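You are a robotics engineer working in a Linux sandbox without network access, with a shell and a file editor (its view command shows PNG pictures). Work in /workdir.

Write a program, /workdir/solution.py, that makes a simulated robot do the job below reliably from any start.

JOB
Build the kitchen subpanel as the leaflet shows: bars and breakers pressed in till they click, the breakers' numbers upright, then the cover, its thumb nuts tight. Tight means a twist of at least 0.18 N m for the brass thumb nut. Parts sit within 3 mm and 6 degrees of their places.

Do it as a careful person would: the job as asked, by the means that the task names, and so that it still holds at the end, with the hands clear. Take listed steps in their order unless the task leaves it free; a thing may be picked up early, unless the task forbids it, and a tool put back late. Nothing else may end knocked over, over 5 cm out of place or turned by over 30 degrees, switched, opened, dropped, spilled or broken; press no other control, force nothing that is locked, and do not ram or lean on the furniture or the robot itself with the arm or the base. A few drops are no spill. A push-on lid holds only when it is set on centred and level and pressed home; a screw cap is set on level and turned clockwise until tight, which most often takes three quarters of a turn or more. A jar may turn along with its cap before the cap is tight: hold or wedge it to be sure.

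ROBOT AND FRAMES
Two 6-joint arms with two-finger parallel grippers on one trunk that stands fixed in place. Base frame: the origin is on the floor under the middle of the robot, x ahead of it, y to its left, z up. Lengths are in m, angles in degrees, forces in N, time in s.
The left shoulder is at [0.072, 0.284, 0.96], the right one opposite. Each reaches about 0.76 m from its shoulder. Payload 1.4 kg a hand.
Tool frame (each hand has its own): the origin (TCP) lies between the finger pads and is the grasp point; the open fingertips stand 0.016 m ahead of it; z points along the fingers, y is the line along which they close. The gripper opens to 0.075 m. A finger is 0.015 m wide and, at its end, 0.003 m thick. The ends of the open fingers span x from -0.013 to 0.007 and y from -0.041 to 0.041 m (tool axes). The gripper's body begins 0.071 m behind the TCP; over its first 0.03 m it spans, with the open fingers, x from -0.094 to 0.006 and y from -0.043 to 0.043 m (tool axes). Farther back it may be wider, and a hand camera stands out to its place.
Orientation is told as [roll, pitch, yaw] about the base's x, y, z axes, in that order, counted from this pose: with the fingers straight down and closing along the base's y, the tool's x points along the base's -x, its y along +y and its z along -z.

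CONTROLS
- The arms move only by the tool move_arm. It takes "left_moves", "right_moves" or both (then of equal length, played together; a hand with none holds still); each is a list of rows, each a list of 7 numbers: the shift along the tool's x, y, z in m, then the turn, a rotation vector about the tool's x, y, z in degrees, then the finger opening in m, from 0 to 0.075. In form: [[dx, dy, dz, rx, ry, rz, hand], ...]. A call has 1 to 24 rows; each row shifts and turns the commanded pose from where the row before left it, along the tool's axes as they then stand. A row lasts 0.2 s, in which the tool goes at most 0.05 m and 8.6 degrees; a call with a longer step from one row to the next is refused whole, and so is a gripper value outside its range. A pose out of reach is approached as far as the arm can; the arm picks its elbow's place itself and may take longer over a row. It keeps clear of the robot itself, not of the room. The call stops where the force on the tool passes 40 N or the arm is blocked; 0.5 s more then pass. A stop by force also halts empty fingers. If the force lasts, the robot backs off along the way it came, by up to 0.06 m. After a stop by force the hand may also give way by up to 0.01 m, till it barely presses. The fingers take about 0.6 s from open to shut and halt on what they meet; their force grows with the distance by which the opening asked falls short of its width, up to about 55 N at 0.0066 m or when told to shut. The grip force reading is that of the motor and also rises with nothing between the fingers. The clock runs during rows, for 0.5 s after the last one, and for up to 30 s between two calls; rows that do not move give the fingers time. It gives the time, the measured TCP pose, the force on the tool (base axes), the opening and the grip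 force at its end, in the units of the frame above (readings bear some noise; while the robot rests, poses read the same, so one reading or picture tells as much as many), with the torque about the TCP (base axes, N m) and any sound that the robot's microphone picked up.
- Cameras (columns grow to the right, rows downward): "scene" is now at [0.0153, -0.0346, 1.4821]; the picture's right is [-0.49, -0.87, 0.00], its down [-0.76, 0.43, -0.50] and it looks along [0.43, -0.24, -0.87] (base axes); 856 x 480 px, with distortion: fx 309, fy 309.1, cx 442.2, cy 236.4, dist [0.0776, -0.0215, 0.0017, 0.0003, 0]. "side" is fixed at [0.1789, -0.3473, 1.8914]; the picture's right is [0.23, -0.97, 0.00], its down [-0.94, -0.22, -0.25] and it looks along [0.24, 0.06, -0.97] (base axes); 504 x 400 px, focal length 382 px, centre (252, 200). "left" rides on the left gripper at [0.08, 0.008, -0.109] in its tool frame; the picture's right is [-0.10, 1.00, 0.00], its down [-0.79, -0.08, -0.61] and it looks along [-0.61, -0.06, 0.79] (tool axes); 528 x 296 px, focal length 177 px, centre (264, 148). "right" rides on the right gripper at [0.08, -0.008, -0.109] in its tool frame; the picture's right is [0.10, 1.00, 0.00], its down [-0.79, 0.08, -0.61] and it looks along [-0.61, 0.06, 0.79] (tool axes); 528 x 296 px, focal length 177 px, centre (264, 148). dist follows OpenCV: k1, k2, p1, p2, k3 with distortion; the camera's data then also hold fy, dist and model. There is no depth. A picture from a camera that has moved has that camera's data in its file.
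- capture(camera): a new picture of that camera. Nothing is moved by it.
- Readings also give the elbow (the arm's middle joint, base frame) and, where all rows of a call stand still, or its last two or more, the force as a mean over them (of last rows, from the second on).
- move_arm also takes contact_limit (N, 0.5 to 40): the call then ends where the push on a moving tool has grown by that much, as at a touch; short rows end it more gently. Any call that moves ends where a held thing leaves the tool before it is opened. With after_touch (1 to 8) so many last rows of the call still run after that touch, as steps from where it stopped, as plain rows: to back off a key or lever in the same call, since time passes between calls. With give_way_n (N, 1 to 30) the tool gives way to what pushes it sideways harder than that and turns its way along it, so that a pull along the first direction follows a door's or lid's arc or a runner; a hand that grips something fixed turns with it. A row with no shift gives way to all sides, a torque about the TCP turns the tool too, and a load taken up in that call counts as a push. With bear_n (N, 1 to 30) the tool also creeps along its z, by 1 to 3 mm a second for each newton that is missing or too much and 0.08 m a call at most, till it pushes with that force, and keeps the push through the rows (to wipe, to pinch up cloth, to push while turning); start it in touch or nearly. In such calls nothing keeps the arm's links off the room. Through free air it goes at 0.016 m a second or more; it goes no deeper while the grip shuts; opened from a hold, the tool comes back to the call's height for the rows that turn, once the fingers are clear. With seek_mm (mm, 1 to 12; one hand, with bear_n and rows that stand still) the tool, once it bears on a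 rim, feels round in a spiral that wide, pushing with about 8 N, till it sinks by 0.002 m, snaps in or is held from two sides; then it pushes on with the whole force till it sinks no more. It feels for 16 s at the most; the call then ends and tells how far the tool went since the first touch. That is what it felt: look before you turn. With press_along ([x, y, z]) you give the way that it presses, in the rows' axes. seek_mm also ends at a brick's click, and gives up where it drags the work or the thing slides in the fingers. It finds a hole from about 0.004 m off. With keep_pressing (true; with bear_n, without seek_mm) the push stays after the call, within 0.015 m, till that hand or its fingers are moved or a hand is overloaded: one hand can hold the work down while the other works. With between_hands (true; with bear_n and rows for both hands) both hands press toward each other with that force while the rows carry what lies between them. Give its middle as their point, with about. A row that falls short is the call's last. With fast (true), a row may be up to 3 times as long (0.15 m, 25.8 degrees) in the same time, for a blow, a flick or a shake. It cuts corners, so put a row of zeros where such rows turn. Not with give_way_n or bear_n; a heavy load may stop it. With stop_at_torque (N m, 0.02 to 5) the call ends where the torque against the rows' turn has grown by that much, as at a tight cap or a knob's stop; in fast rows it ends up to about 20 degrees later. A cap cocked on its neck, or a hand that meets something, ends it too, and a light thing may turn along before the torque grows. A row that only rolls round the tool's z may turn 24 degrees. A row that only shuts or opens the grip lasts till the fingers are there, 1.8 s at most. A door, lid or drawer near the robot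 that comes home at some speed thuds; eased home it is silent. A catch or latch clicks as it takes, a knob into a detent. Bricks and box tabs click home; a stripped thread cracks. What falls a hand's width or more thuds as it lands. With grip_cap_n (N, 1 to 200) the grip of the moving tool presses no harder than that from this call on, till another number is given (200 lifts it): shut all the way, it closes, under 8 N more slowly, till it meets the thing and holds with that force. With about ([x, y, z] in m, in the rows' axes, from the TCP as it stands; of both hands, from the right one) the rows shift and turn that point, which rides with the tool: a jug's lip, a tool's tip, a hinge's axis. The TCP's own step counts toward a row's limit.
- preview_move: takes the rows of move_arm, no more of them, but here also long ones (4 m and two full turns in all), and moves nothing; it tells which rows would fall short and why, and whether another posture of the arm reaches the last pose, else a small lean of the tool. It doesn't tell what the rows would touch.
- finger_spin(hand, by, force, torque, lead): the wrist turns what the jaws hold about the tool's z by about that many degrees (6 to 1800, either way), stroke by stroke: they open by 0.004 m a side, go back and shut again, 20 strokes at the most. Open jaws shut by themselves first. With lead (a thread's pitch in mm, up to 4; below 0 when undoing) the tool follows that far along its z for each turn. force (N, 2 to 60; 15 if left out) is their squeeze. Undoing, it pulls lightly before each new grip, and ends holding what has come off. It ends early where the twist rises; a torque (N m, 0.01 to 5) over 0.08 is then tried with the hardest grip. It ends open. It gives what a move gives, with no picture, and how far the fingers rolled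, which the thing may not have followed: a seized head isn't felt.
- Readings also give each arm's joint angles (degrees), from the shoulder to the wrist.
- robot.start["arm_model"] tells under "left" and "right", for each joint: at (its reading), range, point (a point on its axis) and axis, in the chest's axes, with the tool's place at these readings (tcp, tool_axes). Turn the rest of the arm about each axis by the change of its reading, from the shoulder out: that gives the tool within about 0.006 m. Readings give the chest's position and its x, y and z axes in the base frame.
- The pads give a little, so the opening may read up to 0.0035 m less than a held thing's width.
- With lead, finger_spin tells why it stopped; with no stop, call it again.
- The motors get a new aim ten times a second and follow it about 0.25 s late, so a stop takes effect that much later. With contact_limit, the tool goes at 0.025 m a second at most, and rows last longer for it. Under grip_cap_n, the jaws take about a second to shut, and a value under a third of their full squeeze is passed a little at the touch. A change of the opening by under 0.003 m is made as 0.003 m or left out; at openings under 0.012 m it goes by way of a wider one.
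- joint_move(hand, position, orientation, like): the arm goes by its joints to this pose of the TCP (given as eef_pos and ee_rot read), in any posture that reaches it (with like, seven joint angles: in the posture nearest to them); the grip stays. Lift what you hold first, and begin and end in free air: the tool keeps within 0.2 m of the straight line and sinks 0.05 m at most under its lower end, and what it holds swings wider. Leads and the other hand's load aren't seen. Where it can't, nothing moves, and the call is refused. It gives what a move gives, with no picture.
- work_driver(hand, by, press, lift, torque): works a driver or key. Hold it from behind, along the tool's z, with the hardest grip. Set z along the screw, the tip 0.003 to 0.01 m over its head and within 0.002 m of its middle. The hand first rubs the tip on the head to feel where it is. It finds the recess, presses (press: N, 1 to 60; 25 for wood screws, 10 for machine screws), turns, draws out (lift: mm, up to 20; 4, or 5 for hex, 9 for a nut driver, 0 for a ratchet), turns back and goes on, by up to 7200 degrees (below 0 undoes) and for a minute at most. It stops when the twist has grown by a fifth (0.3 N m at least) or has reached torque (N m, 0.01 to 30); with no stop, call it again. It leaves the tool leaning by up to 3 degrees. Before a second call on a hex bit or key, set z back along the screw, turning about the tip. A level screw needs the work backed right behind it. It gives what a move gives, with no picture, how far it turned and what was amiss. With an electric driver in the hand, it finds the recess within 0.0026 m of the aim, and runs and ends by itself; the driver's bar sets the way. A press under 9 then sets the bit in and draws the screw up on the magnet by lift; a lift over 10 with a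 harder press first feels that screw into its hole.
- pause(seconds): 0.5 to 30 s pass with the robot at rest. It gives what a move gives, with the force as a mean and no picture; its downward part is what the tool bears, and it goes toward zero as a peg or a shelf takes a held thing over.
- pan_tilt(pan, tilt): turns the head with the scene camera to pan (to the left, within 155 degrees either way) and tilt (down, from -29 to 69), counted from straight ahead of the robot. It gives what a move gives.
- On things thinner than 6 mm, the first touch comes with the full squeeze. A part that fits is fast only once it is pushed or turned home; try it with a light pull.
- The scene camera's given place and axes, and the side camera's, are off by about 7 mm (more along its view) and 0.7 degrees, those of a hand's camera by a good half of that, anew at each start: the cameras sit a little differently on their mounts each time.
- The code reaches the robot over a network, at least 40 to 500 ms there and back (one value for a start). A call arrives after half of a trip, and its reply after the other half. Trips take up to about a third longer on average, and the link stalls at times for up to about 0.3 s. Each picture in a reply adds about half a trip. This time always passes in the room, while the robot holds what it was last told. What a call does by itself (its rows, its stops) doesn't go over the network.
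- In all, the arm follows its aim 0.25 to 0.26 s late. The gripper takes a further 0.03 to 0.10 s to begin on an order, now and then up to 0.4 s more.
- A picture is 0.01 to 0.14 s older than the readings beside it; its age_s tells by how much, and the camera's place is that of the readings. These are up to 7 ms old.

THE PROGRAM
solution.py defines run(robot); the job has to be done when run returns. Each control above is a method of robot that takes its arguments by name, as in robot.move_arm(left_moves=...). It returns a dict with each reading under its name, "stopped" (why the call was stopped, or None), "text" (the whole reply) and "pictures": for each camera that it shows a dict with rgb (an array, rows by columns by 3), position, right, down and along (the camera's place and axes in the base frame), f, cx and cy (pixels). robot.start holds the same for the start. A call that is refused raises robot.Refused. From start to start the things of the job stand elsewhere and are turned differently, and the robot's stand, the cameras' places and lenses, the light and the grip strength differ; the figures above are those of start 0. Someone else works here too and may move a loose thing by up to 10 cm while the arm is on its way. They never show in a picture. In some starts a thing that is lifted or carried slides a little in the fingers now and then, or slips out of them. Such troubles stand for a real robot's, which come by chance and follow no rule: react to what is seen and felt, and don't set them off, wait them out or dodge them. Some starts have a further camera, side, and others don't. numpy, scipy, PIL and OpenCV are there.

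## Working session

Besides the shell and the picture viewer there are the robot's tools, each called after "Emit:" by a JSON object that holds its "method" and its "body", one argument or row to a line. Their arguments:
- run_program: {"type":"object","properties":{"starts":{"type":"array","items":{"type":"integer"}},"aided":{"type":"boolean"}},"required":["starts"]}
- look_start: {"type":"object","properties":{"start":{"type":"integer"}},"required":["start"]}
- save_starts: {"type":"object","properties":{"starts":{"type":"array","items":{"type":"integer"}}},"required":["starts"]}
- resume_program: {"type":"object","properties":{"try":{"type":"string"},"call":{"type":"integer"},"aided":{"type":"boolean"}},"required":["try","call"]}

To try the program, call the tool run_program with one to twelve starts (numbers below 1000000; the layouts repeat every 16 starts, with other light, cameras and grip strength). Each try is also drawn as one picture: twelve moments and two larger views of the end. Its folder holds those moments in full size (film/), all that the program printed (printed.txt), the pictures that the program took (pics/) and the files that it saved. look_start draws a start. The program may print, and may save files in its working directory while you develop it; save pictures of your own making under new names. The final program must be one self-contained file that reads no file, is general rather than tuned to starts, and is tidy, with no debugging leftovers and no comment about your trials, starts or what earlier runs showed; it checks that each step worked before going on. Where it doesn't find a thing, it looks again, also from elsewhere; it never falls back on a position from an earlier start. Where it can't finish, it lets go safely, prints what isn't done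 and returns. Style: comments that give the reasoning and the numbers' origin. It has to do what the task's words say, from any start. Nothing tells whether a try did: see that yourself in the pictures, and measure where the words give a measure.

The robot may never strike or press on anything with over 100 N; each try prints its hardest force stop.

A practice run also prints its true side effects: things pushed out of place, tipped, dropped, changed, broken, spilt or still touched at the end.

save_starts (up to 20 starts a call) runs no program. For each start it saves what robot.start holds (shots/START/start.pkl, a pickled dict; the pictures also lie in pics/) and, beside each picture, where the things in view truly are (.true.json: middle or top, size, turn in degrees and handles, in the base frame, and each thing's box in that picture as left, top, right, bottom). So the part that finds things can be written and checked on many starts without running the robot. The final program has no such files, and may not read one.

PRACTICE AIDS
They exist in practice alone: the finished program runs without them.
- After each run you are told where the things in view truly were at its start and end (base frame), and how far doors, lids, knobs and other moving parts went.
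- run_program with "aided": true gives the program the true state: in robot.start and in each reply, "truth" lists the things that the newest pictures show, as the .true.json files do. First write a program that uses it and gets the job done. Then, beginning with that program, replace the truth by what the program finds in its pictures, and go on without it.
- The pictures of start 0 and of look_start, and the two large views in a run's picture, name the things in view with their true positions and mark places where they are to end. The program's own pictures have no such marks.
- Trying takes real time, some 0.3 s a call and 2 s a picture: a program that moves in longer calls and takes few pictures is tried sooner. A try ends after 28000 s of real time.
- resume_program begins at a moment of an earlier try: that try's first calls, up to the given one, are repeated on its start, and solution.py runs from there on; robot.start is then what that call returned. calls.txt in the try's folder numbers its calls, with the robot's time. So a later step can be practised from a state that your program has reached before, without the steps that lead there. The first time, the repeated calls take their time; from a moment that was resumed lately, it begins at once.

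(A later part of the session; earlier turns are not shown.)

```bash
cd /workdir && cat src/search.py src/plan.py
```

```text
from cell import *

BENCH_TOP = [block("bench", (1000 * BENCH_FRONT, 215), (-660, 600), (-1, 0))]
FAR = 9.0


def head_picture(cell, pan):
    for arm in cell.arms:
        cell.park(arm)
    cell.robot.pan_tilt(pan=float(pan), tilt=52)
    cam = Camera(cell.robot, "scene")
    for arm in cell.arms:
        joints = chain(arm.hand, arm.joints())
        links = np.concatenate([np.linspace(a[:3, 3], b[:3, 3], 5) for a, b in zip(joints, joints[1:])])
        cover_up(cam.hidden, cam, [([block("body", 60, 60, 60)], pose(p)) for p in links])
    return cam


def find_box(cell):
    """Finds the box by its copper and its edges. Its pose as the head camera gives it anchors all that follows."""
    look, rng = Look(BOX, "copper"), np.random.default_rng(0)
    for pan in (-5, -30, 20, -15, 10):
        cam = head_picture(cell, pan)
        P = cam.on_plane(np.stack(np.meshgrid(np.arange(cam.w), np.arange(cam.h)), -1), BENCH)
        cam.free = FAR * (1 - cam.hidden) * (np.abs(P[..., 0] - 0.58) < 0.33) * (np.abs(P[..., 1]) < 0.75)
        # Wherever the robot stands, the strip 0.4 to 0.64 m ahead of it is mostly bare bench.
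        weigh_colours(cam, bench_colour(cam.image[(np.abs(P[..., 0] - 0.52) < 0.12) & (np.abs(P[..., 1]) < 0.9)]))
        seeds = look.seeds([cam], [np.eye(4)], 12000, rng)
        seeds = seeds[seeds[:, 0, 0] > 0.85]
        if len(seeds):
            rough = look.climb([cam], seeds, rng)[0][0]
            root = diagonal(np.zeros((6, 0)), np.diag([0.008, 0.008, 0.004, 0.003, 0.003, 0.04]))
            fit = max((Fit(cam, [(BOX, pose(shift) @ rough)], [0], [0], root, BENCH)
                       for shift in ((0, 0, 0), (0, 0.012, 0), (0, -0.012, 0), (-0.008, 0, 0))), key=lambda f: f.share[0])
            if fit.share[0] > 0.45:
                T = fit.things[0][1]
                cell.box = pose((*T[:2, 3], BENCH), rot(2, logm(T[:3, :3])[2]))
                cam.T = cell.box @ inv(T) @ cam.T
                return cam
    return None


def head_view(cell, turn):
    """A picture from the head, turned by so many degrees from the box, with the camera's pose corrected by the box."""
    cam = head_picture(cell, np.degrees(np.arctan2(cell.box[1, 3], cell.box[0, 3])) + turn)
    shapes, things = cell.scene()
    Fit(cam, shapes, [k for k, t in enumerate(things) if t is None or t.home], [], loose(0.005, 0.5), BENCH)
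    return cam


def hand_view(cell, arm, target, eye):
    """A picture from a hand; target and eye are in the box's frame."""
    joints = cell.viewpoint(arm, apply(cell.box, target), apply(cell.box, eye))
    if joints is None:
        return []
    cell.travel(arm, joints)
    cam = arm.picture()
    cell.locate(arm, cam)
    return [cam]


def claim(cell, cam, *without):
    """Frees those pixels of a picture for the search that show bench top, or parts other than those known."""
    first = cam.bench is None
    if first:
        cam.bench = cover_up(np.zeros_like(cam.hidden), cam, [(BENCH_TOP, cell.box)]) * (1 - cam.hidden)
        cam.bench *= 1 - cover_up(np.zeros_like(cam.hidden), cam, [(FURNISHINGS + [block("steel", 103, 153, (0, RIM))], cell.box)])
    known = [([(lo - 0.002, hi + 0.002) for lo, hi, *_ in t.kind.blocks], t.T) for t in cell.things if t.T is not None and t not in without and t is not cell.held]
    cam.free, cam.explained = FAR * cam.bench * (1 - cover_up(np.zeros_like(cam.hidden), cam, known)), np.zeros_like(cam.hidden)
    if first:
        # A picture with little bench in it goes by the last one of its camera that had enough.
        if np.count_nonzero(cam.free) > 6000:
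            cell.bench_colours[cam.name] = bench_colour(cam.image[cam.free > 0])
        weigh_colours(cam, cell.bench_colours.get(cam.name, COLOURS[0, 0]))


def explain(cam, shapes, v, u):
    """For these pixels: the depth of the scene of known things, and the odds of the paint that it has there."""
    depth, paint, up, _ = cast(cam.T[:3, 3], cam.rays(np.c_[u, v]), shapes, BENCH)
    # Bench in deep shade looks like a side of it.
    return depth, np.maximum(cam.odds[v, u, 2 * paint + (up < 0.5)], np.where(paint == 0, cam.odds[v, u, 1], -1)).astype(float)


def claim_all(cell, cam, thing):
    """Frees for the search also what lies in or on the box and the known things."""
    claim(cell, cam, thing)
    shapes = [s for s, t in zip(*cell.scene()) if t is not thing]
    empty = np.zeros_like(cam.hidden)
    mask = cover_up(empty.copy(), cam, [(BENCH_TOP, cell.box)]) * (1 - cover_up(empty, cam, [(FURNISHINGS, cell.box)])) * (1 - cam.hidden)
    for v, u in np.array_split(np.array(np.nonzero(mask)), 24, 1):
        depth, odds = explain(cam, shapes, v, u)
        cam.free[v, u], cam.explained[v, u] = depth + 0.002, np.maximum(odds, 0)
    # The known things' outlines are uncertain by a pixel.
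    cam.explained = cv2.dilate(cam.explained, np.ones((2, 2)))


def detect(cell, cams, thing, near=None, within=0.15, askew=False):
    """The best-supported poses for a thing, the best first: resting on the bench, or with askew tilted and up to 8 cm higher."""
    look, rests, rng = look_of(thing.name), thing.kind.rests, np.random.default_rng(0)
    for cam in cams:
        (claim_all if askew else claim)(cell, cam, thing)
    if askew:
        tilts = Rotation.from_rotvec(rng.normal(size=(3000, 3)) * rng.uniform(0, 0.5, (3000, 1))).as_matrix()
        rests = pose(rng.uniform(0, 0.08, (3000, 1)) * (0, 0, 1), tilts) @ rng.choice(rests, 3000)
    seeds = look.seeds(cams, rests, 15000 if askew else 3000, rng)
    if near is not None:
        seeds = seeds[np.linalg.norm(apply(seeds, look.middle[None])[:, 0] - near, axis=1) < within]
    # No thing stands inside another: its core, 8 mm in from each face, has to be clear of them all.
    core = look.middle + np.maximum(thing.kind.size / 2 - 0.008, 0) * (np.indices((3, 3, 3)).reshape(3, -1).T - 1)
    seeds = seeds[clearance(apply(seeds, core), np.zeros(len(core)), cell.solids(thing)[1:]) > -0.008 * askew]
    if near is None:
        for name, middle in cell.phantoms:
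            seeds = seeds[(name != thing.name) | (np.linalg.norm(apply(seeds, look.middle[None])[:, 0] - middle, axis=1) > 0.025)]
    if not len(seeds):
        return []
    poses, scores, agreements = look.climb(cams, seeds, rng)
    for keep in (24, 6) if askew else ():
        seeds = np.concatenate([poses, seeds])
        poses, scores, agreements = look.climb(cams, seeds, rng, keep, (0, 0, 0))
    return list(poses[(agreements > (0.1 if askew else 0.2)) & (scores > 0.6 * scores[0])])


def weigh_poses(cell, arm, cam, thing, poses):
    """Draws the scene pixel by pixel with the thing at each pose.

    Returns per pose: by how much it beats the scene without the thing, per pixel of it, and the number of those pixels."""
    mask = cover_up(np.zeros_like(cam.hidden), cam, [([(thing.shape.low, thing.shape.high)], T) for T in poses]) * (1 - cam.hidden)
    step = int(mask.sum() / 4000) + 1
    v, u = np.argwhere(mask)[::step].T
    behind, without = explain(cam, [s for s, t in zip(*cell.scene(cam, arm)) if t is not thing], v, u)
    rows = []
    for T in poses:
        dist, paint, up, which = cast(cam.T[:3, 3], cam.rays(np.c_[u, v]), [(thing.shape, T)], BENCH)
        front = (which == 0) & (dist < behind)
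        rows.append((step * (cam.odds[v, u, 2 * paint + (up < 0.5)] - without)[front].sum(), step * front.sum()))
    return np.array(rows, float).T


def examine(cell, arm, cam, thing, reach=0.02):
    """Sets a thing's pose by a close picture, trying it also the other way round. Returns whether it is there."""
    claim(cell, cam, thing)
    old = thing.T
    poses = [old] + ([] if thing.sure else detect(cell, [cam], thing, thing.middle, reach)[:3])
    found = []
    for T in poses:
        for flip in (0, np.pi) if "breaker" in thing.name and not thing.sure else (0,):
            thing.T = T @ pose((0, 0, 0), rot(2, flip))
            fit = cell.refit(arm, cam, thing, tip=0 if thing.resting else 5)
            found.append((thing.T, fit.share.max()))
    gains, areas = weigh_poses(cell, arm, cam, thing, [T for T, _ in found])
    shares = np.array([share for _, share in found])
    k = (gains / (areas.max() + 1) + shares).argmax()
    note("examine", thing.name, fmt(gains / (areas + 1), 2), fmt(areas[k], 0), fmt(shares, 2), k, fmt(six(inv(old) @ found[k][0]), 0))  #dev
    show(cell, cam, [found[k][0]], thing)  #dev
    thing.sure = areas[k] > 150 and shares[k] > 0.3 and gains[k] / areas[k] + 2 * shares[k] > 1.1
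    thing.T = found[k][0] if thing.sure else old
    return thing.sure


def refit_held(cell, arm, cam):
    """Finds the held thing's pose in the fingers. Between flat pads it can slide two ways and turn about the closing axis."""
    thing, rng, tool, cell.grasp = cell.held, np.random.default_rng(0), cam.T @ inv(arm.mount), cell.anchor
    shapes, things = cell.scene(cam, arm)
    k = things.index(thing)
    claim(cell, cam)
    cam.free = FAR * (1 - cam.hidden)
    slides = pose(PAD + rng.normal(size=(3000, 3)) * (0.015, 0, 0.015), rot(1, rng.normal(size=3000) * 0.08)) @ pose(-PAD)
    slides = tool @ slides @ inv(cell.anchor)
    rough = foremost(slides, look_of(thing.name).score([cam], slides)[0], 3, 0.006)
    # Blur makes a thing look nearer or farther, so along the line of sight a picture hardly outweighs the pose at the grip.
    ray = (cam.T[:3, 3] - thing.middle) @ thing.T[:3, :3]
    priors = [(thing.T, 0.0015 * (np.eye(3) - 0.65 * np.outer(ray, ray) / (ray @ ray)), 3)] + [(T, 0.003 * np.eye(3), 4) for T in rough]
    poses, shares = [], []
    for T, slide, doubt in priors:
        grasp, shapes[k] = inv(T) @ tool, (thing.shape, T)
        turn = grasp[:3, :3] * rad([0.7, doubt, 0.7])
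        root = np.block([[slide @ grasp[:3, :3] * (1, 0.25, 1), np.cross(apply(grasp, PAD), turn.T).T], [np.zeros((3, 3)), turn]])
        fit = Fit(cam, shapes, [k], [k], diagonal(np.zeros((6, 0)), root), BENCH)
        poses.append(fit.things[k][1]), shares.append(fit.share[k])
    gains, areas = weigh_poses(cell, arm, cam, thing, poses)
    turns = np.linalg.norm(logm((inv(thing.T) @ poses)[:, :3, :3]), axis=1)
    merits = gains / (areas.max() + 1) + shares - 2 * turns ** 2 - 0.1 * (np.arange(len(poses)) > 0)
    best = merits.argmax()
    cell.last_held = (merits, np.array(shares), [inv(tool) @ T for T in poses], best)  #dev
    cell.grasp = inv(poses[best]) @ tool
    if best:
        cell.anchor = cell.grasp
    return shares[best]


def survey_views(cell):
    """Pictures of the whole bench, in sets, each from other places than the one before."""
    left, right = cell.arms
    for shift in (0, 0.06, -0.05):
        cams = [head_view(cell, -18 + 250 * shift)]
        for arm, spots in ((left, ((0.14, 0.05), (-0.17, 0))), (right, ((0.14, -0.1), (0.08, -0.33), (-0.12, -0.42), (-0.16, -0.2)))):
            for x, y in spots:
                cams += hand_view(cell, arm, (x, y + shift, 0), (x - 0.03, y + 2 * shift, 0.26))
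        yield cams


def find_missing(cell, cams):
    """Looks in the pictures for each thing whose pose isn't known. One that has strayed may also lie askew or in the box."""
    for thing in cell.things:
        if thing.T is None:
            poses = detect(cell, cams, thing)[:1]
            if thing.strayed:
                askew = detect(cell, cams, thing, askew=True)[:2]
                # With three more ways to move, a pose askew always fits a little better.
                handicaps = [1.2] * len(poses) + [1] * len(askew)
                poses += askew
                if poses:
                    gains, areas = sum(weigh_poses(cell, None, cam, thing, poses) for cam in cams)
                    note("strayed", thing.name, fmt(gains, 0), fmt(areas, 0), [fmt(six(inv(cell.box) @ T), 0) for T in poses])  #dev
                    k = (gains * handicaps).argmax()
                    poses = [poses[k]] * int(gains[k] > 0.25 * areas[k])
            thing.T, thing.sure = next(iter(poses), None), False
            for cam in cams[-1:] if thing.strayed and poses else (): show(cell, cam, poses, thing)  #dev
    return all(thing.T is not None for thing in cell.things)


def survey(cell, cams=()):
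    """Looks over the bench till all things are found."""
    cams = list(cams)
    for more in survey_views(cell):
        cams = cams[-12:] + more
        if find_missing(cell, cams):
            break


def look_again(cell, arm, thing, centre):
    """Finds a thing that is not where it was: first from above that place, then over the whole bench."""
    thing.T, thing.strayed, cams, (x, y, _) = None, True, [], apply(inv(cell.box), centre)
    for dx, dy in ((-0.03, 0), (-0.08, 0.1), (-0.08, -0.1)):
        cams += hand_view(cell, arm, (x, y, 0), (x + dx, y + dy, 0.27))
    find_missing(cell, cams)
    if thing.T is None:
        survey(cell, cams)
from search import *


def lookout(T):
    """Where the tool waits, and its camera looks, before it goes to the grasp T."""
    return up(back(T, 0.03), 0.025)


def crowding(gap):
    """A cost for little room: none from 5 mm on, and no go under 1 mm, the arm's usual error."""
    return np.where(gap > 0.001, 3 * np.maximum(1 - gap / 0.005, 0) ** 2, np.inf)


def room_at(kind, poses, solids):
    """The gap between the solids and a part at each of these poses, all of one way to rest."""
    points = kind.footprint(kind.rest(poses[0]))
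    return clearance(apply(poses, points), np.zeros(len(points)), solids[1:])


def stops_for(cell, thing, without=(), avoid=None):
    """Poses on the bench in which a thing may be put down, well apart and near enough to an arm, and a toll for each."""
    kind, solids = thing.kind, cell.solids(thing, *without)
    grid = lattice((BENCH_FRONT + 0.05, -0.56, 0.012), (0.1, 0.44, 0.012), 0.012)[::2]
    P = apply(cell.box, grid)
    hulls = [([(np.min([b[0] for b in blocks], 0), np.max([b[1] for b in blocks], 0))], T) for blocks, T in solids[1:]]
    room = clearance(P[:, None], np.zeros(1), hulls, 0.2) - np.sort(kind.size)[1] / 2
    reach = np.min([np.linalg.norm(P[:, :2] - base[:2], axis=1) for base in BASE.values()], 0)
    score = np.where((room > 0.004) & (reach < 0.56), np.minimum(room, 0.07) - 0.02 * np.abs(grid[:, 1]), -np.inf)
    if avoid is not None:
        score[np.linalg.norm(P - avoid, axis=1) < 0.18] = -np.inf
    spots = foremost(pose(P * (1, 1, 0) + (0, 0, BENCH)), score, 18, 0.06).reshape(-1, 1, 4, 4)
    stops = [(spots @ pose(R=rot(2, rad(np.arange(0, 360, 30)))) @ T).reshape(-1, 4, 4) for T in kind.rests]
    gaps = np.concatenate([room_at(kind, poses, solids) if len(poses) else [] for poses in stops])
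    tolls = 0.6 * (1 - gaps / 0.03) + np.repeat(kind.fees, len(stops[0]))
    return np.concatenate(stops)[gaps > 0.007], tolls[gaps > 0.007]


def tightness(arms, tools, widths, solids):
    """For each arm, the cost of the little room that it has at these grasps and on its way from them."""
    openings = np.minimum(widths + 0.008, 0.075)
    gap = np.minimum(hand_gap(tools, openings, solids[1:]), hand_gap(lookout(tools), openings, solids) - 0.004)
    gap = np.minimum(gap, hand_gap(tools, openings, solids[:1]) + 0.002)
    return [crowding(np.minimum(gap, clearance(link_balls(arm, arm.solve(tools)[0]), np.full(5, 0.04), solids)))
            + 0.2 * strain(*arm.solve(lookout(tools))) for arm in arms]


def plan(cell, thing, goals, fees, entry=None, without=()):
    """The cheapest way to bring a thing to one of the goal poses, with stops on the bench to take it anew.

    Returns the cost and the steps, each (arm, grasp number, pose to take it at, pose to leave it at)."""
    kind, solids = thing.kind, cell.solids(thing, *without)
    stops, tolls = stops_for(cell, thing, without)
    starts = thing.T @ kind.turns
    poses, first, last = np.concatenate([starts, stops, goals]), len(starts), len(starts) + len(stops)
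    usable = kind.clear[kind.rest(poses)]
    usable[:first] = True
    if entry is not None:
        usable[last:] = kind.final
    cost, (p, g) = np.full((2,) + usable.shape, np.inf, np.float32), np.nonzero(usable)
    for a, arm in enumerate(cell.arms):
        tools = poses[p] @ kind.tools[g]
        cost[a, p, g] = strain(*arm.solve(tools)) + (kind.risks + thing.mishaps)[g] / 2 + 0.3 * (1 + tools[:, 2, 2])
        if entry is not None:
            fit = p >= last
            cost[a, p[fit], g[fit]] += strain(*arm.solve(entry @ tools[fit]), 0.5) / 2

    def check(p):
        """Adds what takes long to work out, and so is worked out only for poses that a plan wants."""
        g = np.nonzero(np.isfinite(cost[:, p]).any(0))[0]
        if len(g):
            cost[:, p, g] += tightness(cell.arms, poses[p] @ kind.tools[g], kind.widths[g], solids)

    checked = set()
    while True:
        # What it costs from each pose on, by going back from the goals; each pick costs 1.5.
        togo = [np.r_[np.full(last, np.inf), fees].astype(np.float32)]
        for _ in range(4):
            held = (cost + togo[-1][:, None]).min(1, keepdims=True)
            togo.append(np.r_[((cost + held).min((0, 2)) + 1.5)[:last] + np.r_[np.zeros(first), tolls], fees].astype(np.float32))
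        p, steps = togo[-1][:first].argmin(), []
        total, wanted = togo[-1][p], {p}
        if not np.isfinite(total):
            return total, None
        while p < last:
            ahead = cost + togo[-2 - len(steps)][:, None]
            a, g = np.unravel_index((cost[:, p] + ahead.min(1)).argmin(), cost[:, p].shape)
            order = np.argsort(ahead[a, :, g])[:6]
            steps.append((cell.arms[a], g, poses[p], poses[order[0]]))
            p = order[0]
            wanted |= {p} if p in checked else set(order)
        if wanted <= checked:
            return total, steps
        for p in (wanted | set(range(first)) | set(range(last, len(poses))[:24])) - checked:
            check(p)
            checked.add(p)


def drag_hand(cell, points, solids):
    """The cost, the arm, the poses of its shut gripper and the point of that which best follow these points on top of a thing."""
    yaws, leans, rolls = rad(np.mgrid[-45:46:15, 0:71:7, -110:111:22].reshape(3, -1))
    options = []
    for arm in cell.arms:
        R = rot(2, np.arctan2(*(points.mean(0) - BASE[arm.hand])[1::-1]) + yaws) @ rot(1, -leans) @ rot(2, rolls) @ DOWN
        low = FINGERS[((R @ FINGERS[:, :3].T)[:, 2] - FINGERS[:, 3]).argmin(1)]
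        tips = low[:, :3] - low[:, 3:4] * R[:, 2]
        tools = pose(points[:, None] - (R @ tips[..., None])[..., 0], R)
        cost = strain(*arm.solve(tools)).max(0) + strain(*arm.solve(lookout(tools[0]))) / 4 + leans / 2 + 200 * np.maximum(0.014 - tips[:, 2], 0)
        for some in np.array_split(np.argsort(cost)[:min(np.isfinite(cost).sum(), 240)], 6):
            if len(some):
                costs = cost[some] + crowding(hand_gap(up(tools[:, some], 0.005).reshape(-1, 4, 4), 0.0, solids).reshape(-1, len(some)).min(0))
                k = some[costs.argmin()]
                options.append((costs.min(), arm, tools[:, k], tips[k]))
                if costs.min() <= cost[some[-1]]:
                    break
    return min(options, key=lambda option: option[0], default=(np.inf,))


def pulls(kind, T, solids):
    """What straight pulls with a fingertip on top can do to a part that rests at T: (pose after, start, end) for each.

    The part follows the finger like a trailer. How fast it swings round was measured on a breaker."""
    rest = kind.rests[kind.rest(T)]
    half, middle = np.abs(rest[:3, :3]) @ kind.size / 2, apply(rest, kind.middle)
    flat, starts = np.array([(0, 0, 0), (1, 0, 0), (-1, 0, 0), (0, 1, 0), (0, -1, 0)]) * 0.0055, []
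    for spot in middle + half * (0.7, 0.7, 0) * np.mgrid[-1:2, -1:2, 0:1].reshape(3, -1).T:
        depths = np.array([cast(p + (0, 0, 1), np.array([[0, 0, -1.0]]), [(kind.shape, rest)], 0)[0][0] for p in spot + flat])
        if np.ptp(depths) < 0.001 and spot[2] + 1 - depths[0] > 0.001:
            starts.append(apply(T @ inv(rest), spot + (0, 0, 1 - depths[0])))
    angles = rad(np.arange(0, 360, 30))
    steps = np.tile(0.015 * np.c_[np.cos(angles), np.sin(angles), 0 * angles], (len(starts), 1))
    starts = np.repeat(np.reshape(starts, (-1, 3)), len(angles), 0)
    poses, ends, found = np.tile(T, (len(starts), 1, 1)), starts, []
    least = min(room_at(kind, T[None], solids)[0] - 0.0005, 0.005)
    for _ in range(12):
        if len(poses):
            lever = (ends - apply(poses, kind.centre[None])[:, 0]) * (1, 1, 0)
            turn = np.cross(lever, steps)[:, 2] / (1.2 * half[:2] @ half[:2] + (lever ** 2).sum(1))
            poses, ends = pose(ends + steps, rot(2, turn)) @ pose(-ends) @ poses, ends + steps
            free = (room_at(kind, poses, solids) > least) & (apply(inv(solids[0][1]), ends)[:, 0] > BENCH_FRONT + 0.05)
            poses, starts, ends, steps = poses[free], starts[free], ends[free], steps[free]
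            found += zip(poses, starts, ends)
    return found


def effort(cell, thing, T, solids):
    """The cost of the easiest grasp on a thing that rests at T."""
    kind = thing.kind
    g = kind.clear[kind.rest(T)]
    tools = (T @ kind.turns[::len(kind.turns) // 8 + 1, None] @ kind.tools[g]).reshape(-1, 4, 4)
    widths, risks = (np.resize(v[g], len(tools)) for v in (kind.widths, kind.risks + thing.mishaps))
    costs = np.array([strain(*arm.solve(tools)) + risks for arm in cell.arms])
    some = np.nonzero(costs.min(0) < 4)[0]
    return (costs[:, some] + tightness(cell.arms, tools[some], widths[some], solids)).min() if len(some) else np.inf


def plan_pull(cell, thing, without=()):
    """The cost of up to three pulls that bring a thing to where it is easy to take, and the first of them."""
    kind, solids, rng = thing.kind, cell.solids(thing, *without), np.random.default_rng(int(cell.arm.reply["t"]))

    def hand_cost(T, start, end):
        return drag_hand(cell, np.linspace(start, end, 3), solids)[0]

    parents, seen = [(0.0, thing.T, None)], set()
    for _ in range(3):
        children = []
        for cost, T, first in parents:
            children += [(cost + 1 + 6 * np.linalg.norm(pull[2] - pull[1]), first or pull, pull) for pull in pulls(kind, T, solids)]
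        fresh, best = [], (np.inf, None)
        for cost, first, pull in sorted(children, key=lambda child: child[0]):
            key = tuple((pull[0][:2] / (0.4, 0.4, 0.4, 0.02)).round().ravel())
            if key not in seen and cost < best[0] - 0.5 and len(fresh) < 500:
                seen.add(key), fresh.append((cost, first, pull))
                # The swing is uncertain by some ten degrees.
                middle = apply(pull[0], kind.middle)
                for turn in (-0.17, 0.17):
                    if cost < best[0]:
                        cost += effort(cell, thing, pose(middle, rot(2, turn)) @ pose(-middle) @ pull[0], solids) / 2
                if cost < best[0]:
                    best = min(best, (cost + hand_cost(*pull) / 2, first), key=lambda option: option[0])
        if best[1] is not None:
            return best
        parents = [(cost + hand_cost(*pull) / 2, pull[0], first) for cost, first, pull in (fresh[k] for k in rng.permutation(len(fresh))[:16])]
        parents = [parent for parent in parents if np.isfinite(parent[0])]
    return np.inf, None


def seat(x, y, z):
    return pose(np.array([x, y, z]) / 1000)


def blade(k):
    return seat(0, (4.5 - k) * PITCH, TRAY_FLOOR)


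# The leaflet's steps 2 to 8: each part and its seat in the box's frame. Blades count from the left.
LEAFLET = ([("ground bar", seat(*POCKETS[0][:2], POCKET_FLOOR))] + [("neutral bar", seat(x, y, POCKET_FLOOR)) for x, y, _ in POCKETS[1:]]
           + [("green breaker", blade(3.5))] + [("red breaker", blade(k)) for k in (0, 5, 6)]
           + [("blue breaker", blade(k)) for k in (1, 7, 9)] + [("white breaker", blade(k)) for k in (2, 8)]
           + [("cover", seat(0, 0, RIM))] + [("thumb nut", seat(x, y, RIM + 2)) for x, y in STUDS])


# A nut drops down its stud till it is six turns of 1 mm from the cover.
THREAD, TURNS = 0.0056, 6


def neighbours(cell, S, width):
    """The sides (1 left, -1 right) on which a breaker of this width has a fitted one next to its seat."""
    offsets = [(inv(S) @ t.T)[1, 3] for t in cell.things if t.home and "breaker" in t.name]
    return [np.sign(y) for y in offsets if abs(y) < width / 2 + 0.03]


def rolled(S, side, depth, roll, gap=0.0):
    """A breaker rolled towards one side: its low edge so deep under that neighbour's top, its face so far from it."""
    edge = pose((0, side * 0.0123, 0))
    return S @ pose((0, side * (0.0008 - gap - depth * np.tan(rad(roll))), 0.0603 - depth)) @ edge @ pose(R=rot(0, -side * rad(roll))) @ inv(edge)


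def goals_for(cell, name, S):
    """The poses in which a part may be let go over its seat S, a fee for each, and the move back to where it comes from."""
    kind = KINDS[name]
    if "bar" in name:
        # Beyond the upright hand's reach a bar goes in tilted on its near edge; under 31 degrees it falls onto its foot.
        tilts, edge = np.arange(0, 25, 4), pose((-0.007, 0, 0))
        poses = S @ pose(np.outer(tilts > 0, (-0.001, 0, 0))) @ edge @ pose(R=rot(1, -rad(tilts))) @ inv(edge)
        return (poses[:, None] @ kind.turns).reshape(-1, 4, 4), np.repeat((tilts / 12) ** 2, 2), pose((0, 0, 0.012))
    if "breaker" in name:
        sides, goal = neighbours(cell, S, kind.size[1]), up(S, 0.014)
        return goal[None], np.zeros(1), (rolled(S, sides[0], -0.012, 7) if len(sides) == 2 else up(S, 0.05)) @ inv(goal)
    return up(S, 0.002 if name == "cover" else THREAD) @ kind.turns, np.zeros(len(kind.turns)), pose((0, 0, 0.025))
```

```bash
cd /workdir && cat src/devlog.py src/tap.py dev.py ev.py nn.py heldset.py mkheld3.py; ls runs | tail -30; ls -la data | head -40
```

```text
"""Development only: notes and marked-up pictures."""
from colours import *
import os,time,resource
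class D: robot=None;n=0;f=None
def six(T): return np.r_[T[:3,3]*1e3,np.degrees(logm(T[:3,:3]))]
def fmt(v,n=1): return '['+' '.join('%.*f'%(n,x) for x in np.ravel(v))+']'
def mmd(v): return fmt(np.asarray(v)*[1e3,1e3,1e3,57.3,57.3,57.3])
def note(*a,loud=False):
    s='%d t%.0f '%(D.robot.n,D.robot.last['t']) if D.robot else ''
    s+=' '.join(map(str,a))
    if D.robot is None or loud: print(s,flush=True)
    if D.robot:
        D.f=D.f or open('notes.txt','w');D.f.write(s+'\n');D.f.flush()
def truly(C,thing,T):
    """truth minus belief (mm), box-relative, for the nearest true thing of that kind in the last picture"""
    tr=getattr(D.robot,'truth',None) if D.robot else None
    if not tr: return ''
    bx=TRUEBOX(C);m=apply(bx@inv(C.box)@T,thing.kind.middle)
    c=[np.array(t['centre'])-m for t in tr if thing.name.split()[0] in t['name'] and 'centre' in t]
    return 'T'+fmt(min(c,key=np.linalg.norm)*1e3) if c else ''
def TRUEBOX(C): return pose((*(C.box[:2,3]/.05).round()*.05,.73))
def show(cell,cam,poses=(),thing=None,arm=None):
    if D.robot is None: return
    shapes=[(BOX,cell.box)]+[(t.shape,t.T) for t in cell.things if t.T is not None and t is not thing]+[(thing.shape,T) for T in poses]
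    e=Edges(cam,shapes,range(len(shapes)),BENCH)
    im=cv2.resize(cam.rgb[:240,:,::-1] if cam.name!='scene' else cam.rgb[...,::-1],None,fx=2,fy=2,interpolation=cv2.INTER_CUBIC);im=(255*(im/255.)**.7).astype('uint8')
    for u,w in zip(e.uv,e.which): cv2.circle(im,tuple(((u+.5)*16-4).round().astype(int)),5,(255,0,255) if w>=len(shapes)-len(poses) else (0,255,0),-1,cv2.LINE_AA,3)
    cv2.putText(im,str(D.robot.n),(5,im.shape[0]-8),0,.7,(0,255,255),2)
    os.makedirs('m',exist_ok=True);cv2.imwrite('m/%d.jpg'%D.robot.n,im)
def save(C,name):
    import pickle
    r=C.robot;C.robot=None
    for a in C.arms: a.robot=None
    os.makedirs('c',exist_ok=True);pickle.dump(C,open('c/%d.cell'%r.n,'wb'));note('saved',name,'cpu %.0f rss %d'%(time.process_time(),resource.getrusage(0).ru_maxrss/1024))
    C.robot=r
    for a in C.arms: a.robot=r
def restore(robot,run,n):
    import pickle
    C=pickle.load(open('/workdir/runs/%s/c/%d.cell'%(run,n),'rb'));C.robot=robot;robot.n=n
    for a in C.arms: a.robot=robot;a.wound=np.zeros(6)
    for t in C.things: t.__dict__.setdefault('mishaps',0.);t.__dict__.setdefault('strayed',False)
    C.__dict__.setdefault('arm',C.arms[0]);C.__dict__.setdefault('origin',None)
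    return C
def restof(k,T): return 'USSEEX'[int(np.argmax(k.rests[:,2,:3]@T[2,:3]))]
def desc(t,steps):
    k=t.kind;o=restof(k,t.T)+fmt(t.middle[:2]*1e3,0)
    for a,g,A,B in steps:
        lean=lambda T:np.degrees(np.arccos(-(T@k.tools[g])[2,2]))
        o+='-%s%s%.0f/%.0f-%s'%(a.hand[0],'xyz'[np.abs(k.tools[g][:3,1]).argmax()],lean(A),lean(B),restof(k,B))
    return o
"""Development only: records calls and pictures."""
import pickle,zlib,time
import numpy as np
class Tap:
    def __init__(s,r):
        s.r=r;s.start=r.start;s.Refused=r.Refused;s.last=r.start;s.f=open('log.pk','wb');s.tag='';s.truth=None;s.n=0;s.t0=time.time();s.slim={k:v for k,v in r.start.items() if k not in('pictures','truth')}
    def note(s,**kw):
        pickle.dump(dict(kw,n=s.n),s.f);s.f.flush()
    def __getattr__(s,name):
        def call(**kw):
            r=getattr(s.r,name)(**kw);s.n+=1
            if name=='capture':
                s.truth=r.get('truth')
                s.note(call=name,cam=kw['camera'],tag=s.tag,pic=r['pictures'][kw['camera']],truth=r.get('truth'),last=s.slim)
            else:
                s.slim={k:v for k,v in r.items() if k not in('pictures','truth')};s.last=r
                s.note(call=name,tag=s.tag,kw=kw,r=s.slim)
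            return r
        return call
import sys,pickle,time
sys.path.insert(0,'/workdir/src')
from parts import *
from mont import mont
np.set_printoptions(precision=4,suppress=True,linewidth=170)
def load(run): return pickle.load(open(f'/workdir/runs/{run}/log.pkl','rb'))
def camof(e,grow=7):
    c=Camera(e['pic']);h=e['cam']
    if h in('left','right'):
        hide_gripper(c,mount(h),e['last'][h+'_gripper_width']);c.hidden=cv2.dilate(c.hidden,np.ones((grow,grow)))
    return c
def draw(c,e,s=2,crop=None,miss=None,g=.65,label=''):
    l,t,r,b=crop or (0,0,c.w,c.h)
    im=cv2.resize(c.rgb[t:b,l:r,::-1],None,fx=s,fy=s,interpolation=cv2.INTER_CUBIC);im=(255*(im/255.)**g).astype('uint8')
    for i,u in enumerate(e.uv if e is not None else []):
        col=(0,255,0) if miss is None or miss[i] else (255,0,255)
        cv2.circle(im,tuple(((u-(l,t)+.5)*s*8-4).round().astype(int)),6,col,-1,cv2.LINE_AA,3)
    cv2.putText(im,label,(5,im.shape[0]-8),0,.6,(0,255,255),2)
    return im
def good(f): return (np.abs(f.miss)<1)&(f.weight>.15)
def refine(make,G,views,fixed=(),rounds=4,step=.003,prior=2.,reach=2.5,others=None):
    """views: list of [cam,T] ; make(G)->blocks ; adjusts params and camera poses"""
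    keys=[k for k in G if k not in fixed];G=dict(G)
    for it in range(rounds):
        B=make(G);S=Shape(B,step);d=[]
        for k in keys:
            B2=make({**G,k:G[k]+.01});d.append((np.array([b[0] for b in B2])-S.lo,np.array([b[1] for b in B2])-S.hi))
        H=np.eye(len(keys))/prior**2;g=np.zeros(len(keys));sh=[]
        for c,T in views:
            f=Fit(c,[(S,T)],[0],[],np.diag([.002]*3+[.01]*3),T[2,3]-.2 if others else .73,wide=False)
            if f.count<30: continue
            e=Edges(c,[(S,T)],[0],T[2,3]-.2 if others else .73);J=e.slopes([0]);off,cl=e.peaks(reach if it<rounds-2 else 1.5)
            u=(e.P-S.lo[e.owner])/(S.hi-S.lo)[e.owner]
            Jp=np.stack([((a[e.owner]*(1-u)+b[e.owner]*u)*J[:,6:9]).sum(1)/.01 for a,b in d],1)
            w=cl/(1+(off/(1.5 if it<rounds-2 else .7))**2);Jc=J[:,:6]
            M=np.linalg.inv(Jc.T@(Jc*w[:,None])+np.eye(6)*1e2);X=Jp.T@(Jc*w[:,None])
            H+=Jp.T@(Jp*w[:,None])-X@M@X.T;g+=Jp.T@(w*off)-X@M@(Jc.T@(w*off));sh.append(f.share[0])
        dx=np.linalg.solve(H,g)
        for k,v in zip(keys,dx): G[k]=round(G[k]+float(v),2)
    print(np.mean(sh),G);print({k:round(float(s),2) for k,s in zip(keys,np.sqrt(np.diag(np.linalg.inv(H)))) if s>.15})
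    return G
import glob
def runof(start,k=-1): return sorted(glob.glob(f'/workdir/runs/*_start{start}'))[k]
def tape(run):
    out=[];f=open((run if run[0]=='/' else sorted(glob.glob(f'/workdir/runs/{run}*'))[0])+'/log.pk','rb')
    while True:
        try: out.append(pickle.load(f))
        except Exception: return out
class Replay:
    def __init__(s,e): s.e=e
    def capture(s,camera): return dict(pictures={camera:s.e['pic']})
def relook(run,cellno,n,T=None):
    """cell, arm and located camera for picture n of a run"""
    import work
    C=pickle.load(open(sorted(glob.glob(f'/workdir/runs/{run}*'))[0]+f'/c/{cellno}.cell','rb'))
    e=[e for e in (T or tape(run)) if e['call']=='capture' and e['n']==n][0];arm=C.arms[e['cam']=='right']
    arm.robot=Replay(e);arm.take(e['last']);arm.fix=np.eye(4);cam=arm.picture();C.locate(arm,cam,.005,1)
    return C,arm,cam
import sys,re,glob
# ev.py RUNPREFIX [a b]: compact stream of events
a,b=(int(sys.argv[2]),int(sys.argv[3])) if len(sys.argv)>3 else (0,99999)
for run in sorted(glob.glob('runs/%s*'%sys.argv[1])):
    out=[];L=[l.rstrip() for l in open(run+'/notes.txt')];downs=0
    for i,l in enumerate(L):
        w=l.split()
        if len(w)<3 or not w[0].isdigit():
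            out.append(('',l[-80:]));continue
        if not a<=int(w[0])<=b: continue
        k=w[2];s=None
        if k=='plan': s='%s%s'%(w[3][:2].upper(),re.sub(r'\[.*\]','',' '.join(w[4:]).split(' ',1)[1] if w[3]!='cover' else ' '.join(w[4:])).replace('-',''))
        elif k=='press' and not (i+1<len(L) and ' press ' in L[i+1]): s='P%.0f%s'%(float(w[3]),'*' if 'snap' in l else '')
        elif k=='SETBACK': s='!'+' '.join(w[4 if w[3]=='cover' else 5:])[:32].replace('the ','')
        elif k=='NOT': s='NOTFAST'
        elif k=='NO': s='NOMOVE'
        elif k in('drag','replan','blocked','strayed','end','turned','cover'): s=k+(' '.join(w[3:5]) if k=='turned' else '')
        elif 'FAILED' in l: s='FAILED'
        elif k=='watch' and 'slid' in l: s='s'
        elif k=='down': s='d'
        if s: out.append((w[0],s))
    t=[];prev=None;c=0
    for n,s in out+[('',None)]:
        if s==prev: c+=1;continue
        if prev: t.append(('' if len(prev)<3 or prev[0]=='P' else pn+':')+prev+('x%d'%c if c>1 else ''))
        prev,pn,c=s,n,1
    print(run[5:],' '.join(t),'\n')
import sys,re,glob
# nn.py run a b [regex to drop]
run=sorted(glob.glob('runs/%s*'%sys.argv[1]))[0];a,b=int(sys.argv[2]),int(sys.argv[3]);drop=sys.argv[4] if len(sys.argv)>4 else 'saved|examine|close|align'
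L=[l.rstrip() for l in open(run+'/notes.txt')]
for i,l in enumerate(L):
    w=l.split()
    if not w or not w[0].isdigit() or not a<=int(w[0])<=b or re.search(drop,l): continue
    if w[2]=='press' and i+1<len(L) and ' press ' in L[i+1]: continue
    l=re.sub(r'the arm stopped: stopped in row \d+|; the commanded pose.*| breaker|the arm was | on something outside','',l)
    print(re.sub(r' t\d+','',l,count=1)[:150])
import sys,os,pickle,glob
os.environ['OPENBLAS_NUM_THREADS']='1'
sys.path[:0]=['/workdir/src','/workdir']
from work import *
import dev
cv2.setNumThreads(1)
def load(blob,e):
    C=pickle.loads(blob);arm=C.arms[e['cam']=='right'];arm.robot=dev.Replay(e);return C,arm,arm.picture()
def truth_in_tool(C,arm,cam,e):
    """true centre in the tool frame, whether the box was located"""
    ok=C.locate(arm,cam) is not None;t=C.held;tool=arm.tool();m=apply(tool@inv(C.anchor),t.kind.middle)
    c=[apply(C.box@inv(TRUEBOX(C)),x['centre']) for x in e['truth'] if t.name.split()[0] in x['name'] and 'centre' in x]
    return (apply(inv(tool),min(c,key=lambda c:np.linalg.norm(c-m))) if c else None),ok
if __name__=='__main__':
    out=[]
    for f in sorted(glob.glob('data/held_*.pk')):
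        for pics in pickle.load(open(f,'rb')):
            G=None;cs=[]
            for blob,e in pics:
                C,arm,cam=load(blob,e);G=C.anchor if G is None else G;C.anchor=G
                c,ok=truth_in_tool(C,arm,cam,e)
                if c is not None: cs.append((e['n'],c-apply(inv(G),C.held.kind.middle),ok,-arm.tool()[2,:3]))
            if cs:
                out.append((f[-5:-3],C.held.name,G,cs))
                good=[c for c in cs if c[2]] or cs;d=good[0][1]
                if np.hypot(d[0],d[2])>.0055: print(f[-5:-3],cs[0][0],C.held.name[:5],'xyz'[np.abs(G[:3,1]).argmax()],' '.join(fmt(c[1]*1e3,0)+'?'*(not c[2]) for c in cs[:3]),'g0',fmt(-(C.held.T@G)[2,[0,2]],1),'g',fmt(cs[0][3][[0,2]],1),'pad-mid',fmt((apply(inv(G),C.held.kind.middle)-PAD)[[0,2]]*1e3,0))
    pickle.dump(out,open('data/heldtruth.pk','wb'));print(len(out))
from heldset import *
out=[]
for f in sorted(glob.glob('data/held_*.pk')):
    for pics in pickle.load(open(f,'rb')):
        G=None;cs=[]
        for blob,e in pics:
            C,arm,cam=load(blob,e)
            if G is None: G=C.anchor;g0=-(C.held.T@G)[2,:3]
            C.anchor=G;c,ok=truth_in_tool(C,arm,cam,e)
            if c is not None and ok and np.linalg.norm(c-apply(inv(G),C.held.kind.middle))<.04: cs.append((blob,e,c))
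        if cs: out.append(dict(run=f[-5:-3],name=C.held.name,G=G,g0=g0,c=np.median([c[2] for c in cs[:3]],0),pics=[c[:2] for c in cs[:2]]))
import collections
keep=[];cnt=collections.Counter()
for d in out:
    cnt[d['run'],d['name']]+=1
    if cnt[d['run'],d['name']]<=(9 if 'bar' in d['name'] else 4): keep.append(d)
pickle.dump(keep,open('data/held3.pk','wb'));print(collections.Counter(d['name'] for d in keep))
020_start1
021_start1
022_start1
023_start12
023_start2
023_start5
024_start12
025_start12
026_start12
027_start12
028_start12
029_start1
029_start14
030_start1
031_start1
032_start1
033_start1
034_start1
035_start1
036_start1
037_start1
038_start16
038_start17
038_start18
038_start19
038_start20
038_start21
038_start22
038_start23
039_start18
total 738744
drwxr-xr-x  2 agent agent     4096 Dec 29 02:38 .
drwxr-xr-x 15 agent agent     4096 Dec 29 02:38 ..
-rw-r--r--  1 agent agent 12917739 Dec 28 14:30 0.cell
-rw-r--r--  1 agent agent 12923900 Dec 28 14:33 0.det
-rw-r--r--  1 agent agent 24957896 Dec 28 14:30 1.cell
-rw-r--r--  1 agent agent 24964189 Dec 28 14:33 1.det
-rw-r--r--  1 agent agent 12917741 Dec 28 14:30 10.cell
-rw-r--r--  1 agent agent 12923902 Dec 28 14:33 10.det
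-rw-r--r--  1 agent agent 23863327 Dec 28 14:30 11.cell
-rw-r--r--  1 agent agent 23869608 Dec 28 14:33 11.det
-rw-r--r--  1 agent agent 23863338 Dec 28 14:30 12.cell
-rw-r--r--  1 agent agent 23869619 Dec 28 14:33 12.det
-rw-r--r--  1 agent agent 18901253 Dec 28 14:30 13.cell
-rw-r--r--  1 agent agent 18907453 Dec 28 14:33 13.det
-rw-r--r--  1 agent agent 17806759 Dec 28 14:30 14.cell
-rw-r--r--  1 agent agent 17812962 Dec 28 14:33 14.det
-rw-r--r--  1 agent agent 24957892 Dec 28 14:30 2.cell
-rw-r--r--  1 agent agent 24964185 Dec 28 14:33 2.det
-rw-r--r--  1 agent agent 24957889 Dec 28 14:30 3.cell
-rw-r--r--  1 agent agent 24964182 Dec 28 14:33 3.det
-rw-r--r--  1 agent agent 24957896 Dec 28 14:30 4.cell
-rw-r--r--  1 agent agent 24964189 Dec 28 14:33 4.det
-rw-r--r--  1 agent agent 24957894 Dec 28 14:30 5.cell
-rw-r--r--  1 agent agent 24964187 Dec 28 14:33 5.det
-rw-r--r--  1 agent agent 23863333 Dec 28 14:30 6.cell
-rw-r--r--  1 agent agent 23869614 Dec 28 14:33 6.det
-rw-r--r--  1 agent agent 24957890 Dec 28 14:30 7.cell
-rw-r--r--  1 agent agent 24964183 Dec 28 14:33 7.det
-rw-r--r--  1 agent agent 24957892 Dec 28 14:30 8.cell
-rw-r--r--  1 agent agent 24964185 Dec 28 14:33 8.det
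-rw-r--r--  1 agent agent 24957894 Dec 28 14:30 9.cell
-rw-r--r--  1 agent agent 24964028 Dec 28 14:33 9.det
-rw-r--r--  1 agent agent 28266600 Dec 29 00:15 held_16.pk
-rw-r--r--  1 agent agent 24313104 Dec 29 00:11 held_20.pk
-rw-r--r--  1 agent agent 35931518 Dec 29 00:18 held_23.pk
-rw-r--r--  1 agent agent   191332 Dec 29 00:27 heldtruth.pk
```

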